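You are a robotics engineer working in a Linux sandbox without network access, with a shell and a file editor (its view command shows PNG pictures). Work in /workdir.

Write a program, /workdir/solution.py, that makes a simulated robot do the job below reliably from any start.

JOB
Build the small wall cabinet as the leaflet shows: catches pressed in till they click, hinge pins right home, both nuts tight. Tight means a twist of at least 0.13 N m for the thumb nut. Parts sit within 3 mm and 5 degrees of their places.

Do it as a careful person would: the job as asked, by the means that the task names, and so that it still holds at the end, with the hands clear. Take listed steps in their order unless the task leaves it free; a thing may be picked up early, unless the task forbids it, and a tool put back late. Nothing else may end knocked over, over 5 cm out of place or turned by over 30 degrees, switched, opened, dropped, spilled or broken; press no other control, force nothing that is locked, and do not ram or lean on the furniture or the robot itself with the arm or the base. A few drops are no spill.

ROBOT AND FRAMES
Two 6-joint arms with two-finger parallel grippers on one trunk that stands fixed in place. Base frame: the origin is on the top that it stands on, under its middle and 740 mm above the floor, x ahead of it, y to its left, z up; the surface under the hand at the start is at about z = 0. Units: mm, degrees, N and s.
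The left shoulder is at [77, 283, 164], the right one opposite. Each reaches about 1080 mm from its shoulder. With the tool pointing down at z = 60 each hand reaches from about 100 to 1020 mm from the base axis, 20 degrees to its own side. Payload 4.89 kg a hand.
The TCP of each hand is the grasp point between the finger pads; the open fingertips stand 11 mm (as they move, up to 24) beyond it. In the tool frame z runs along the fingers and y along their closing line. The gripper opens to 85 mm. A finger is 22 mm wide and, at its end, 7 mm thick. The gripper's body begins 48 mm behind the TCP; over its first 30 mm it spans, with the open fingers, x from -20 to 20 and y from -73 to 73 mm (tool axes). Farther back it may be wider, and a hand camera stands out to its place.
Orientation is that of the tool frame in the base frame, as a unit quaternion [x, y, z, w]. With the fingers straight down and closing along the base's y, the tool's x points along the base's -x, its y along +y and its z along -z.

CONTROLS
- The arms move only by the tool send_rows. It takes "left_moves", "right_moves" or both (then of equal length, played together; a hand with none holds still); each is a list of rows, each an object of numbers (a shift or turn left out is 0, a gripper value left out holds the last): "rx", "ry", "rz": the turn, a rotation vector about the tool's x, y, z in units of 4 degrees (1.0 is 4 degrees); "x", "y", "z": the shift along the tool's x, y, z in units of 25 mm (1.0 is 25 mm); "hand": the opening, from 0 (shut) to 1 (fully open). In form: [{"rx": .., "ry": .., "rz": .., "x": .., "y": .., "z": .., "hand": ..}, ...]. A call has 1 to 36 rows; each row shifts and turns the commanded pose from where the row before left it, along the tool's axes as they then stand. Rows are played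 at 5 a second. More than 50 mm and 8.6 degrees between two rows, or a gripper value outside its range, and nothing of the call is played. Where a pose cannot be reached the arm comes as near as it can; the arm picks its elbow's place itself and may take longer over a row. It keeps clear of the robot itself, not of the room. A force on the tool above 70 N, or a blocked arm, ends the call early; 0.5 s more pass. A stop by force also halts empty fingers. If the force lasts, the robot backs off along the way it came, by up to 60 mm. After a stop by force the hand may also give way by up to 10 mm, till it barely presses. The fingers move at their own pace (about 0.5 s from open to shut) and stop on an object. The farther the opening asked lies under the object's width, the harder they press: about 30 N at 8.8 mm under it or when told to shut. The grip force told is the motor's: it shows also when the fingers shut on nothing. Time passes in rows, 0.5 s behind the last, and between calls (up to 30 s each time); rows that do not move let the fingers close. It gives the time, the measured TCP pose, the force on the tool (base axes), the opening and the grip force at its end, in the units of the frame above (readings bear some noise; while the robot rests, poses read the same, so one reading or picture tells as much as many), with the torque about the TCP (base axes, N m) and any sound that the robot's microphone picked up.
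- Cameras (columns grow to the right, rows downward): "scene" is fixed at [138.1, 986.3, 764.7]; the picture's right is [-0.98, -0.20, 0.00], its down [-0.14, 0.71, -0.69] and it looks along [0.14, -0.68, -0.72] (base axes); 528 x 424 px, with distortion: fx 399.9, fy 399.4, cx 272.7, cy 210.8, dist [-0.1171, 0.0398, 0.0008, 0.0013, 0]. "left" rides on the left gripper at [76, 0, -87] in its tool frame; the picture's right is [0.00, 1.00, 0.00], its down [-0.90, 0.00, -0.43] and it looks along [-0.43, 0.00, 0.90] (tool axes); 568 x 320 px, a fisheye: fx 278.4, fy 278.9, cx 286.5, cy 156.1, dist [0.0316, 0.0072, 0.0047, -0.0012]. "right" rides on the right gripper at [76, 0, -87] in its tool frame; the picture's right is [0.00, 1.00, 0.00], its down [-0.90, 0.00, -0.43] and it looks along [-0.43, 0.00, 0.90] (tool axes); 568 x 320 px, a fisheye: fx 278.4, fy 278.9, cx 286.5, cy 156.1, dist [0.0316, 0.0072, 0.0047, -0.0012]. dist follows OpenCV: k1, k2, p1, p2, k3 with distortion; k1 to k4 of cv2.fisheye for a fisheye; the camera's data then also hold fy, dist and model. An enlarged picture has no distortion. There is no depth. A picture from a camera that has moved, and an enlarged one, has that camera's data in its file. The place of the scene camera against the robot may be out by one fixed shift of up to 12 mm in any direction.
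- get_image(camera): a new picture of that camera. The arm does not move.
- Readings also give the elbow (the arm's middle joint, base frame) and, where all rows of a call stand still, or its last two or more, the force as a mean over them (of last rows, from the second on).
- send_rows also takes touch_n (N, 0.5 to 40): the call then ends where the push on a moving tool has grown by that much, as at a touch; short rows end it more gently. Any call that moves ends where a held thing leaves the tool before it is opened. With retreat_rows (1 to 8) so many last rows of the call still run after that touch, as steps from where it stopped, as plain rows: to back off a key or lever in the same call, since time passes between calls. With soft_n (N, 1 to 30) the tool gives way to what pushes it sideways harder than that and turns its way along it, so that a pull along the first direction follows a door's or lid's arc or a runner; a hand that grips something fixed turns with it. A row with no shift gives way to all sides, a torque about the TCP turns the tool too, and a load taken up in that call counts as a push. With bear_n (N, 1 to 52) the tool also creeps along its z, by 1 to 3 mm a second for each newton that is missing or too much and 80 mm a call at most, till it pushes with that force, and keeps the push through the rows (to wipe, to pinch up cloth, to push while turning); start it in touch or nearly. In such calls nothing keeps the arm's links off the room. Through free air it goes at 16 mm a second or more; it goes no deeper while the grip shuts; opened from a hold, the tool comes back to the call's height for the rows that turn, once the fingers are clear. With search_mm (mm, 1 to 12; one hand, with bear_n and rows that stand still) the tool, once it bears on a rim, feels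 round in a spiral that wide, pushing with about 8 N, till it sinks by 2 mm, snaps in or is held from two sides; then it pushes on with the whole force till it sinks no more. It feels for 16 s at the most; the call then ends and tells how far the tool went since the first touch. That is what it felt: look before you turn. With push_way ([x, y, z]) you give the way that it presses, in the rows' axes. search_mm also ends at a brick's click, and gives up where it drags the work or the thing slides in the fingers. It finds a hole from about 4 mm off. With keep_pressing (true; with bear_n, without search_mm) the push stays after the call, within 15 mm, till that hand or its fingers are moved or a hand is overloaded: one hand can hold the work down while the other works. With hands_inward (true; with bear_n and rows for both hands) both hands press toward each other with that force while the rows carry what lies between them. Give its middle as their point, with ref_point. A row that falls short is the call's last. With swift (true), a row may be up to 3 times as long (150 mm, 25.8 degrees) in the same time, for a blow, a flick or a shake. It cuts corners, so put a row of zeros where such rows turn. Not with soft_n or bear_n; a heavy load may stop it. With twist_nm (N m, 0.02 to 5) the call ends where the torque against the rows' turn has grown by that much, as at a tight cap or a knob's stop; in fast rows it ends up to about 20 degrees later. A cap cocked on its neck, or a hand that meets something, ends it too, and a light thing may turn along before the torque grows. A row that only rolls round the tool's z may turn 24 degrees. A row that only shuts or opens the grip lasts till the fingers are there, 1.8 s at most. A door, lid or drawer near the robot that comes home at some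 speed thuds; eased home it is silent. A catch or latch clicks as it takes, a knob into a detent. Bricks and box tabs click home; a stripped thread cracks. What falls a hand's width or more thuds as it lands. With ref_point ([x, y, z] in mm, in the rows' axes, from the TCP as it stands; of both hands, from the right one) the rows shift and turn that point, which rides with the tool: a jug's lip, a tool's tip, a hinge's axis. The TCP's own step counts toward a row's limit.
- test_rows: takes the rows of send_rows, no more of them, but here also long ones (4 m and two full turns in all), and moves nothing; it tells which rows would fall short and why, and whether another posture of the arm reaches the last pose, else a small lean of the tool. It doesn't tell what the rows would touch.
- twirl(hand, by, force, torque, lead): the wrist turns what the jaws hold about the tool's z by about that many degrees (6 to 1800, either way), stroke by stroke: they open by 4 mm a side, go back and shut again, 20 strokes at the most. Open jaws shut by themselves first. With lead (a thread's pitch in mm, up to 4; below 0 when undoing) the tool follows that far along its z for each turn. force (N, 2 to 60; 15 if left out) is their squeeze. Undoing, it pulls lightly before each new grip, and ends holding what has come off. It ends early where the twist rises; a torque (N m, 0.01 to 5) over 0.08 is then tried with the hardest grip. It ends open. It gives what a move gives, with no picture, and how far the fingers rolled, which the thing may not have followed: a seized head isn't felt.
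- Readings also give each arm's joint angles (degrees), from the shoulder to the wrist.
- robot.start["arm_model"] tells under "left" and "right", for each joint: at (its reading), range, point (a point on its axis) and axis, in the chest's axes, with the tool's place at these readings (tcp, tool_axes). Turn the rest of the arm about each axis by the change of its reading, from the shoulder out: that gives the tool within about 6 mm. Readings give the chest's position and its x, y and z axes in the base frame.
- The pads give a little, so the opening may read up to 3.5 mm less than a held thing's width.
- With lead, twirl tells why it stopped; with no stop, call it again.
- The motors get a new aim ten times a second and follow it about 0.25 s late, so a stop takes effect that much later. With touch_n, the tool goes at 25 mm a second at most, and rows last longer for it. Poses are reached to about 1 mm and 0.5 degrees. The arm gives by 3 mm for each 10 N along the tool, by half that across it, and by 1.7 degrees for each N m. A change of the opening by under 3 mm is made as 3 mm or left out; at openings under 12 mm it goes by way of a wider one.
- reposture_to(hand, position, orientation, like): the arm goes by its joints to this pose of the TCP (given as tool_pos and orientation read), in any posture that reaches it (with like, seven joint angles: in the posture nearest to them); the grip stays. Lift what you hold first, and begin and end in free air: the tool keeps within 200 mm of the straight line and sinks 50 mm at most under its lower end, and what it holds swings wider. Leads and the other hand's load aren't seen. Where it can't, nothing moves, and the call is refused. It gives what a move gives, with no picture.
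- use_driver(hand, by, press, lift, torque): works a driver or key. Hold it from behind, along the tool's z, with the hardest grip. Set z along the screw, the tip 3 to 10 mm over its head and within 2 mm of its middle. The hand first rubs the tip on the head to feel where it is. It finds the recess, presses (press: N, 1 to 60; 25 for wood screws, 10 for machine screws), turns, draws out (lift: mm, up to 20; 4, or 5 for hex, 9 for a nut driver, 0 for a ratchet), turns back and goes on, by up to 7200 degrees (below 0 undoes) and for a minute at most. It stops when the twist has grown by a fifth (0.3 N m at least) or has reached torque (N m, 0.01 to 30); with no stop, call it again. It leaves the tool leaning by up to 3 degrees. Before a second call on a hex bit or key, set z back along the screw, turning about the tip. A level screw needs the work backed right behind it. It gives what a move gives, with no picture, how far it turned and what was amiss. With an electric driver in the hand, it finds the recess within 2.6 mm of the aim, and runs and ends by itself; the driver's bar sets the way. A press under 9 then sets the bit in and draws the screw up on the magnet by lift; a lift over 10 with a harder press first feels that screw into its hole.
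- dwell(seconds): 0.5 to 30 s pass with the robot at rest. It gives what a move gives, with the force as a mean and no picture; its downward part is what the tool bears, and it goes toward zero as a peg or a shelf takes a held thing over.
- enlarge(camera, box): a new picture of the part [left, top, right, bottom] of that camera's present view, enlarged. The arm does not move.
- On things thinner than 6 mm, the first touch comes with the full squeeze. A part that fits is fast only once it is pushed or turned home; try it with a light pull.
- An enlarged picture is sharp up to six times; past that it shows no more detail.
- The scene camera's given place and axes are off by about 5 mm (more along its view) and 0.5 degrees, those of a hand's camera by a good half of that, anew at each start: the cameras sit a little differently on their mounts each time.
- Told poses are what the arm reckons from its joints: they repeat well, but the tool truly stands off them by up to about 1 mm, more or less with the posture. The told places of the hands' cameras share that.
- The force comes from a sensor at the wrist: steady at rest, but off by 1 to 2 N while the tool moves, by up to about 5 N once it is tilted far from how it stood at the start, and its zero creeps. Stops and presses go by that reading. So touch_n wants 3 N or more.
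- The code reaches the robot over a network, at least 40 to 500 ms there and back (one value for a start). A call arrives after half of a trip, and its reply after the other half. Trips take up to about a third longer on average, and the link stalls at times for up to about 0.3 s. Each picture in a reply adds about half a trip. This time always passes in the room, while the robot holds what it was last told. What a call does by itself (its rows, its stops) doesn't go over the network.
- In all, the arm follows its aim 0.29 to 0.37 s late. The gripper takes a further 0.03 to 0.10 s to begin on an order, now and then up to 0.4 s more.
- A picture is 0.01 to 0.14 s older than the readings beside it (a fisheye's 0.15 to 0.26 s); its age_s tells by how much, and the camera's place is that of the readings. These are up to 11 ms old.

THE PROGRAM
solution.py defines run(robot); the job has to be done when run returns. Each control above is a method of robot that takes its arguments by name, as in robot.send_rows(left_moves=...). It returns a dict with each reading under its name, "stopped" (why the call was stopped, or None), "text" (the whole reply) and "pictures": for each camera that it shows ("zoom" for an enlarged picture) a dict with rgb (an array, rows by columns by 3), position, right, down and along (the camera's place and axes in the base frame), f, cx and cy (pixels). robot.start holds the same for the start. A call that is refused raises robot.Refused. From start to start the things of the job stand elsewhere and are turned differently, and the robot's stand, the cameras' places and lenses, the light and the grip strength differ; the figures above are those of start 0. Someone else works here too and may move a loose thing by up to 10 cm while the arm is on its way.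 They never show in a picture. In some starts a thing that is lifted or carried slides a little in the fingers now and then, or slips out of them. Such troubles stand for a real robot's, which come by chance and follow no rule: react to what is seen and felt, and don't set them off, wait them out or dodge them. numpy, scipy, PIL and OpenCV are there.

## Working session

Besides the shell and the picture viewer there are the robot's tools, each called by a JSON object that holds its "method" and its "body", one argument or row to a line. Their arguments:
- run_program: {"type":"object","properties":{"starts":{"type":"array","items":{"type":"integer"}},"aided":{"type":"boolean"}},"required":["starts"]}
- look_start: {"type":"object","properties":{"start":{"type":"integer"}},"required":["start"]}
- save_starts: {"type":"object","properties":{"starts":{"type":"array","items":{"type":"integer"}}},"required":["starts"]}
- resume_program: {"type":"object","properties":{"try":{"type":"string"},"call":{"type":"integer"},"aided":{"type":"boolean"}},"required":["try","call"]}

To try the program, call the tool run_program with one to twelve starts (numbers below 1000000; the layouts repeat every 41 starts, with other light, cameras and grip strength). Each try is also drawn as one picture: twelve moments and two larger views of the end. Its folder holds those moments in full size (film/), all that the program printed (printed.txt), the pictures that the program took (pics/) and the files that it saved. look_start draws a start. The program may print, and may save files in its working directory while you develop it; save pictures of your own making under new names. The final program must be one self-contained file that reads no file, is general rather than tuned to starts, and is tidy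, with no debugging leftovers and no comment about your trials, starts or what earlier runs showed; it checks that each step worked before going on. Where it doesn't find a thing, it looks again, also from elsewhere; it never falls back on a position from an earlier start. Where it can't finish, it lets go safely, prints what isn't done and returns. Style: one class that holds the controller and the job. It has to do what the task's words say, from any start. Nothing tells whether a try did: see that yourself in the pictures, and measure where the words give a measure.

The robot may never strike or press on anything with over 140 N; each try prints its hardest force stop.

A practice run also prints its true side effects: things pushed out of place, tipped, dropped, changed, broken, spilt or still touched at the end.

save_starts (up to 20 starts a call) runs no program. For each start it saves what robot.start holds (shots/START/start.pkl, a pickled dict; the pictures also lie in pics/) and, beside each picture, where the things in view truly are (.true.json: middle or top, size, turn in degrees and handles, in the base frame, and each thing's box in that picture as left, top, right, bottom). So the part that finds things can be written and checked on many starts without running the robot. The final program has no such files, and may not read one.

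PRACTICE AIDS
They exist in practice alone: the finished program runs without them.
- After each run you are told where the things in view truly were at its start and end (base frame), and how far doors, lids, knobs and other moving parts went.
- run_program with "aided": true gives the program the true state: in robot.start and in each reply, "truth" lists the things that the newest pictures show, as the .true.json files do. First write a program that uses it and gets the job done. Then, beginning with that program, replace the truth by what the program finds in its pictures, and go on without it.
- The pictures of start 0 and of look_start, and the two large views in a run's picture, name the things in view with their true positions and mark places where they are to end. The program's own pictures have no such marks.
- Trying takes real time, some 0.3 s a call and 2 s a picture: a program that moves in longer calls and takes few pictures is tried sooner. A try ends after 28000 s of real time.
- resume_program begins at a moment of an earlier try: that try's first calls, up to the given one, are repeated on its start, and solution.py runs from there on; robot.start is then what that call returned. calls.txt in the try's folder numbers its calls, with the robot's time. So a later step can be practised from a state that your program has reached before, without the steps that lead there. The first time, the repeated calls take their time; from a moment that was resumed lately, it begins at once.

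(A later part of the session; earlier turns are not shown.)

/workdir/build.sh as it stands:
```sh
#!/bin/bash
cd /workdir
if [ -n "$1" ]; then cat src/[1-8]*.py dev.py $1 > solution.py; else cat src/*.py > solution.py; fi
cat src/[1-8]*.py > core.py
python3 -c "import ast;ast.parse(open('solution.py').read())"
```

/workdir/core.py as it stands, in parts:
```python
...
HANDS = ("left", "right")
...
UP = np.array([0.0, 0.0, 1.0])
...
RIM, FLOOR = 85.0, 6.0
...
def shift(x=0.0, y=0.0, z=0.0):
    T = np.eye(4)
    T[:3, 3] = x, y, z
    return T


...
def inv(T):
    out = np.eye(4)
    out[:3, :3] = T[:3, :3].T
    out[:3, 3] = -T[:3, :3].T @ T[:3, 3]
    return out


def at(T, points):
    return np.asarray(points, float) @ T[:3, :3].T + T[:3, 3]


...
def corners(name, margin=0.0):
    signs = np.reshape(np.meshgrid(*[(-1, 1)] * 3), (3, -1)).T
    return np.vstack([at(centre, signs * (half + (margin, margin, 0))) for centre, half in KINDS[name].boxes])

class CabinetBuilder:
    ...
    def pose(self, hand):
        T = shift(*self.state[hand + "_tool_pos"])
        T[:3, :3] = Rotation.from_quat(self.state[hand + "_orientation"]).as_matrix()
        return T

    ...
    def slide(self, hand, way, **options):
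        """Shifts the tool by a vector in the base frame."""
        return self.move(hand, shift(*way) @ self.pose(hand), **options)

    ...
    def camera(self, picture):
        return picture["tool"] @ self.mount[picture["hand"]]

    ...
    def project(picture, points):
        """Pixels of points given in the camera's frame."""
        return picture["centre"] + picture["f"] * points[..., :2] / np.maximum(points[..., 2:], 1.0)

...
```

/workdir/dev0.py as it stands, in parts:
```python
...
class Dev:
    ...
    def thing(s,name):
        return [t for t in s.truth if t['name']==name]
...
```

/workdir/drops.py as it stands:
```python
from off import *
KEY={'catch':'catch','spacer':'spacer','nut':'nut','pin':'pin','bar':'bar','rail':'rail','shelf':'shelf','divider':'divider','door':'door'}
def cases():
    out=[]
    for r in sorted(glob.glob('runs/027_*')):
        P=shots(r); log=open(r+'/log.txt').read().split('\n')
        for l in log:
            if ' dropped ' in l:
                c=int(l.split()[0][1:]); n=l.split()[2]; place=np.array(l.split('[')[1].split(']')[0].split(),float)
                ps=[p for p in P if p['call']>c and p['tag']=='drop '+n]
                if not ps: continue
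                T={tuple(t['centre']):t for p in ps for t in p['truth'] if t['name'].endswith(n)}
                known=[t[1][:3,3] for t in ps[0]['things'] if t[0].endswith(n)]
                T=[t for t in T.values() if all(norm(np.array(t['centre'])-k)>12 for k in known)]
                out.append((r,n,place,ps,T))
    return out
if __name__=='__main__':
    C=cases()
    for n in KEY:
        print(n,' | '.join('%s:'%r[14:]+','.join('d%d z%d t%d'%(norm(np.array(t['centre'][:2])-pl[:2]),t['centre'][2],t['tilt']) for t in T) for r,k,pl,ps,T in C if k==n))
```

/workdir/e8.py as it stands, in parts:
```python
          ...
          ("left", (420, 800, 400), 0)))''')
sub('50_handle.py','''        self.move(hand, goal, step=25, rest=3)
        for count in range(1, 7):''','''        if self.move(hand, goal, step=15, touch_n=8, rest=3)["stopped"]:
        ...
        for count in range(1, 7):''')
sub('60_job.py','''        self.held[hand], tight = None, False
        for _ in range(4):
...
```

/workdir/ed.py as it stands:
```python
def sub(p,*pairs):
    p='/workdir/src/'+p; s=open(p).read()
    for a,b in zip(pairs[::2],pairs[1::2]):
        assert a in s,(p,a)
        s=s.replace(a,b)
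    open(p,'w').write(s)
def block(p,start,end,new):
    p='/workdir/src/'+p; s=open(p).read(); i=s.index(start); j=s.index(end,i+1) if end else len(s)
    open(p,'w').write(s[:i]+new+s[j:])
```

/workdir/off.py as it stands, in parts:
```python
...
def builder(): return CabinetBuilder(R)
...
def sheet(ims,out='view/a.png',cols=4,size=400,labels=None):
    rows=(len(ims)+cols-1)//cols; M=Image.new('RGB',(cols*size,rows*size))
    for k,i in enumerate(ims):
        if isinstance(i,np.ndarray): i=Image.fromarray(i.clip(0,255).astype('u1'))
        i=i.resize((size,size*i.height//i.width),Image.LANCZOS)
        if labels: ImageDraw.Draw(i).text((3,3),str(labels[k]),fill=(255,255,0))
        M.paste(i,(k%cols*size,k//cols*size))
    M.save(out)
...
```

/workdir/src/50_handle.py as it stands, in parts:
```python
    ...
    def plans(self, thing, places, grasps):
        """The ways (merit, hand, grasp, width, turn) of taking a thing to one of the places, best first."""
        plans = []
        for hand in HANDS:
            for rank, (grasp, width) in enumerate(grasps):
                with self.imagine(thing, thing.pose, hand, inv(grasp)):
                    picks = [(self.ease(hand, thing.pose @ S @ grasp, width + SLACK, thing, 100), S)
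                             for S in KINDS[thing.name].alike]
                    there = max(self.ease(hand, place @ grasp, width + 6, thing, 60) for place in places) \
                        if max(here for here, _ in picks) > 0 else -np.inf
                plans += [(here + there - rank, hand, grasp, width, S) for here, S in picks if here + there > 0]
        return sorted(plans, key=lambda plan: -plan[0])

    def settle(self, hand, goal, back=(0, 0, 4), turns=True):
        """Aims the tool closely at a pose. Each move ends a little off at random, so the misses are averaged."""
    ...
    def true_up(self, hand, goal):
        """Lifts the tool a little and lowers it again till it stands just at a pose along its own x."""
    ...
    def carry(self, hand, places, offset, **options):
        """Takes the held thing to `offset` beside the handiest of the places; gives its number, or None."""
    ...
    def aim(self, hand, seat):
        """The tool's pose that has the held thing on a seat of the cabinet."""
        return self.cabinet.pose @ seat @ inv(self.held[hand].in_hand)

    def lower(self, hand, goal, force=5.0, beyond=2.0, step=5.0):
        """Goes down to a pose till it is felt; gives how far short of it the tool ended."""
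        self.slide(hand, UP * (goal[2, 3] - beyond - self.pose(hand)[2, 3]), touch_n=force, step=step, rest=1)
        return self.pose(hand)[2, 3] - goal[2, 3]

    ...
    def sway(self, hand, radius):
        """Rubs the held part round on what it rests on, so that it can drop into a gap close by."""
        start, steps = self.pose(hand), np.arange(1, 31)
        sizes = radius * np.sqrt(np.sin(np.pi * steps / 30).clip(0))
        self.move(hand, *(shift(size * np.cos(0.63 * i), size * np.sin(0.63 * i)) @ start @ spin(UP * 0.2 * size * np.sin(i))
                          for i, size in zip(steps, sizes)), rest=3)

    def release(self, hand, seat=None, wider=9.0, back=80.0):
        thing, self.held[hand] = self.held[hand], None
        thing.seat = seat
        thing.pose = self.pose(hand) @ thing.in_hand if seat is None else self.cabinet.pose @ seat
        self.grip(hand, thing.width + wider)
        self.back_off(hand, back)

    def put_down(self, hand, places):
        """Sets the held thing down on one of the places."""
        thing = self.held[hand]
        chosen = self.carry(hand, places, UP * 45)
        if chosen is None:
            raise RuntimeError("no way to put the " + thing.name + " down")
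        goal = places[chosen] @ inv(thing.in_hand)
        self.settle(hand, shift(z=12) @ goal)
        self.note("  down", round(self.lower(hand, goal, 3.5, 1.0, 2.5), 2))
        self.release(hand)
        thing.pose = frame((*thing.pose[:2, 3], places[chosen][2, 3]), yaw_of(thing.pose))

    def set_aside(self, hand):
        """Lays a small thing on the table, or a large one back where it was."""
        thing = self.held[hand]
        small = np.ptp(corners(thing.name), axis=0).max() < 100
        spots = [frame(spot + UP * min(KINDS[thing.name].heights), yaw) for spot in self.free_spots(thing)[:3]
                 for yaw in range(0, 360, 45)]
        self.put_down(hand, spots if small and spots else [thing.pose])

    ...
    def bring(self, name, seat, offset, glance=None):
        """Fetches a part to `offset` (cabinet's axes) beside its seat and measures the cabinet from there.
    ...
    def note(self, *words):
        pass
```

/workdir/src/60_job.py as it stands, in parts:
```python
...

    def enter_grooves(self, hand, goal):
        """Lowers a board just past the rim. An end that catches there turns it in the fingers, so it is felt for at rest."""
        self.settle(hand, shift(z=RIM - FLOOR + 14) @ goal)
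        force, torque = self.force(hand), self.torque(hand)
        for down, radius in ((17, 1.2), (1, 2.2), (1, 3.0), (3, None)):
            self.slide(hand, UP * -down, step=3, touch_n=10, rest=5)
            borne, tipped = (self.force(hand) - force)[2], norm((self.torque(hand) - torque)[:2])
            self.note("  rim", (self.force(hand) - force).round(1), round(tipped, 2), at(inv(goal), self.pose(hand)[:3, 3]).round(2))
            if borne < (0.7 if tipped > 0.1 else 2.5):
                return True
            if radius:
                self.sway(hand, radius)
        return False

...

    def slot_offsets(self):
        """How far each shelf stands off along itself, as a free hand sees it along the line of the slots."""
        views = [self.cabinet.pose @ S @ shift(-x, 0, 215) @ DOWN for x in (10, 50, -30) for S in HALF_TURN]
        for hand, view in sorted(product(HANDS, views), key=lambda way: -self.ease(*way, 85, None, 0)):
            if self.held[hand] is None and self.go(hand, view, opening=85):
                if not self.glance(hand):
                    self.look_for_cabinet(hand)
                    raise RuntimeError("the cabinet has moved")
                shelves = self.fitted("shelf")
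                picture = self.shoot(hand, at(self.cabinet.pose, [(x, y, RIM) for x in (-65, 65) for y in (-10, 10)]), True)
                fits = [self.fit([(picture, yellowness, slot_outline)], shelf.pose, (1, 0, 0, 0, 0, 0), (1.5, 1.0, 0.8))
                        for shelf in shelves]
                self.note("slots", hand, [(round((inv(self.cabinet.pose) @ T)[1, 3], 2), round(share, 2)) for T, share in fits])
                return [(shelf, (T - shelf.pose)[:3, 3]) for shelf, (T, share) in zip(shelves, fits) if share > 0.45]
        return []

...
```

View /workdir/runs/032_start219/film.png

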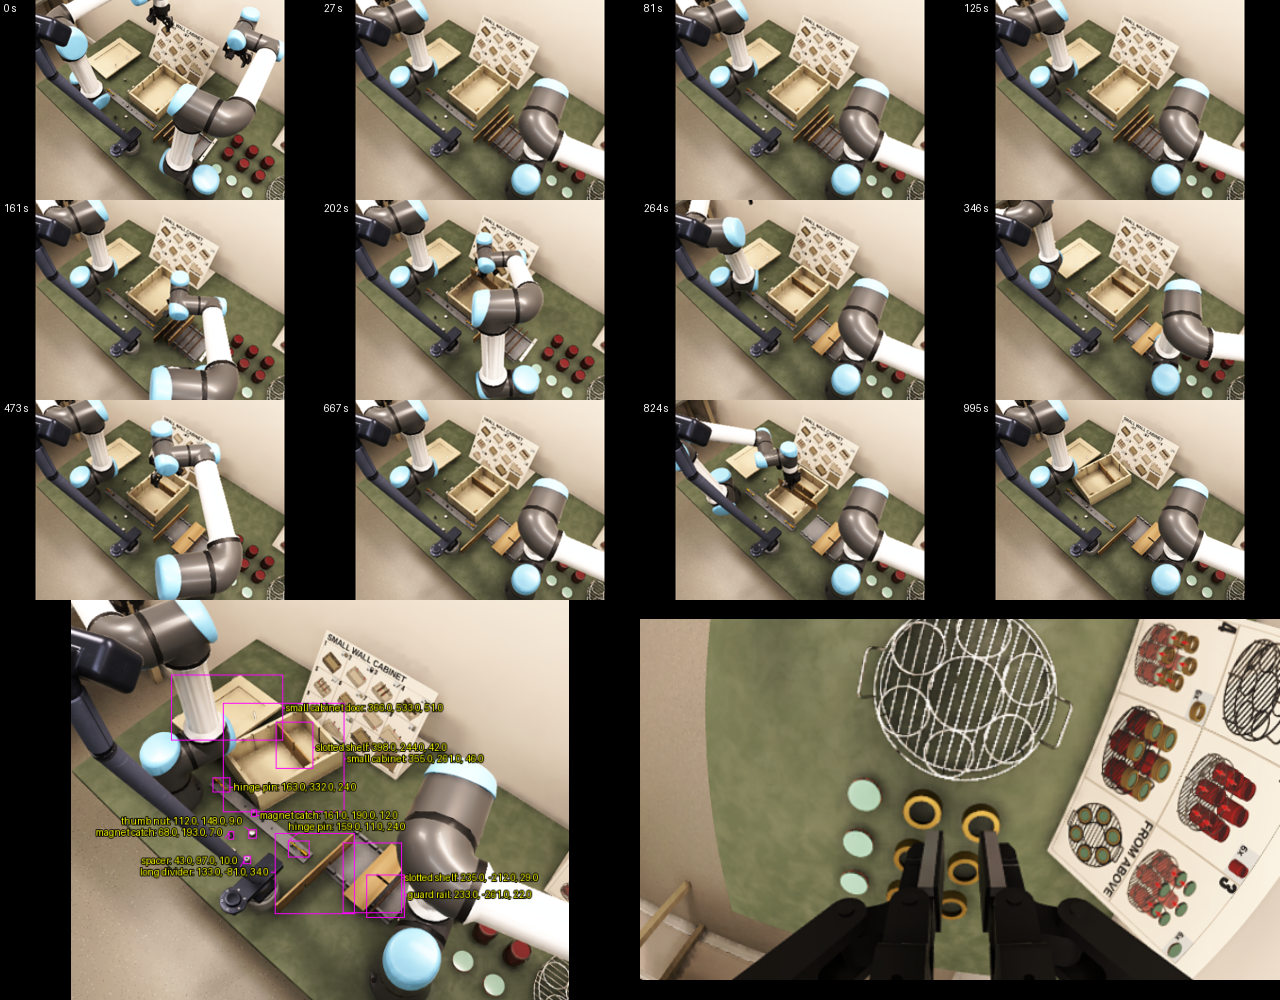

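```bash
cd /workdir && cat > e.py <<'E'
from ed import *
block('60_job.py','    def enter_grooves','    def slot_offsets','''    def slide_down(self, hand, goal):
        """Lowers a board down its grooves, swaying it where it is held up; gives how far short it ended.

        An end that catches on the rim turns the board in the fingers, so that is felt for at rest, and not forced.
        """
        self.settle(hand, shift(z=RIM - FLOOR + 14) @ goal)
        free = self.force(hand)[2]
        self.slide(hand, UP * -16.5, step=3, touch_n=10, rest=4)
        self.note("  rim", round(self.force(hand)[2] - free, 1), at(inv(goal), self.pose(hand)[:3, 3]).round(2))
        if self.force(hand)[2] > free + 1.2:
            self.sway(hand, 2.0)
        for radius in (1.0, 1.5, 1.0, 2.0, None):
            short = self.lower(hand, goal, 5)
            self.note("  short", round(short, 2), at(inv(goal), self.pose(hand)[:3, 3]).round(2))
            if not (15 < short < 60 and radius):
                return short
            self.sway(hand, radius)
            self.slide(hand, UP * 2)

    def set_board(self, name, seat):
        """Puts a shelf or the divider in. One that sticks goes back to the rack, to be gripped anew."""
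        hand, seat = self.bring(name, seat, UP * (RIM - FLOOR + 26))
        goal = self.aim(hand, seat)
        short = self.slide_down(hand, goal)
        if short > 15:
            self.slide(hand, UP * (RIM + 35 - short), step=10)
            self.hindered.append((hand, goal))
            self.set_aside(hand)
            raise RuntimeError("the " + name + " did not go in")
        if short > 2:
            self.note("  pressed", round(self.lower(hand, goal, 14), 2))
        if name == "shelf":
            self.true_up(hand, goal)
        self.release(hand, seat, back=RIM + 45)

''')
sub('50_handle.py',
'''        chosen = self.carry(hand, places, UP * 45)
''','''        chosen = self.carry(hand, places, UP * 55)
''',
'''        self.settle(hand, shift(z=12) @ goal)
        self.note("  down", round(self.lower(hand, goal, 3.5, 1.0, 2.5), 2))
''','''        self.settle(hand, shift(z=32) @ goal)
        for force in (3.5, 5, 7):
            if self.lower(hand, goal, force, 1.0, 2.5) < 2.5:
                break
        self.note("  down", round(self.pose(hand)[2, 3] - goal[2, 3], 2))
''',
'''        plans = []
        for hand in HANDS:
''','''        plans, lift = [], 50 + np.ptp(corners(thing.name)[:, 2])
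        for hand in HANDS:
''',
'width + 6, thing, 60) for place in places)','width + 6, thing, lift) for place in places)',
'''            if chosen is None:
                raise RuntimeError("no way to the cabinet with the " + name)
''','''            if chosen is None:
                self.hindered += [(hand, self.aim(hand, T)) for T in seats[:2]]
                self.set_aside(hand)
                raise RuntimeError("no way to the cabinet with the " + name)
''')
E
PYTHONPATH=. python3 e.py && ./build.sh
cat > t.py <<'E'
from drops import *
C=cases(); pickle.dump([(r,n,pl,[p['call'] for p in ps],T) for r,n,pl,ps,T in C],open('cases.pkl','wb'))
s=builder(); ims=[];labs=[]
for r,n,pl,ps,T in C:
    if n in('catch','nut','spacer'):
        c=np.array(T[0]['centre']) if T else np.r_[pl[:2],10]
        if n=='spacer' and len(ims)>20: continue
        p=ps[0]; s.mount[p['hand']]=p['mount']; u=s.project(p,at(inv(s.camera(p)),c)); k=32 if T else 110
        ims.append(Image.fromarray(p['rgb'].astype('u1')).crop((u[0]-k,u[1]-k,u[0]+k,u[1]+k))); labs.append('%s %s t%s'%(r[14:],n,T[0]['tilt'] if T else '?'))
sheet(ims,cols=7,size=220,labels=labs)
ims=[];labs=[]
for r,n,pl,ps,T in C:
    if T and (n in('shelf','divider') and T[0]['tilt']>5 or n=='rail' and T[0]['centre'][2]>23 or n=='bar' and T[0]['centre'][2]>10): ims.append(ps[0]['rgb']); labs.append('%s %s'%(r[14:],n))
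sheet(ims,'view/b.png',cols=4,size=440,labels=labs)
E
python3 t.py
```

```text
(no output)
```

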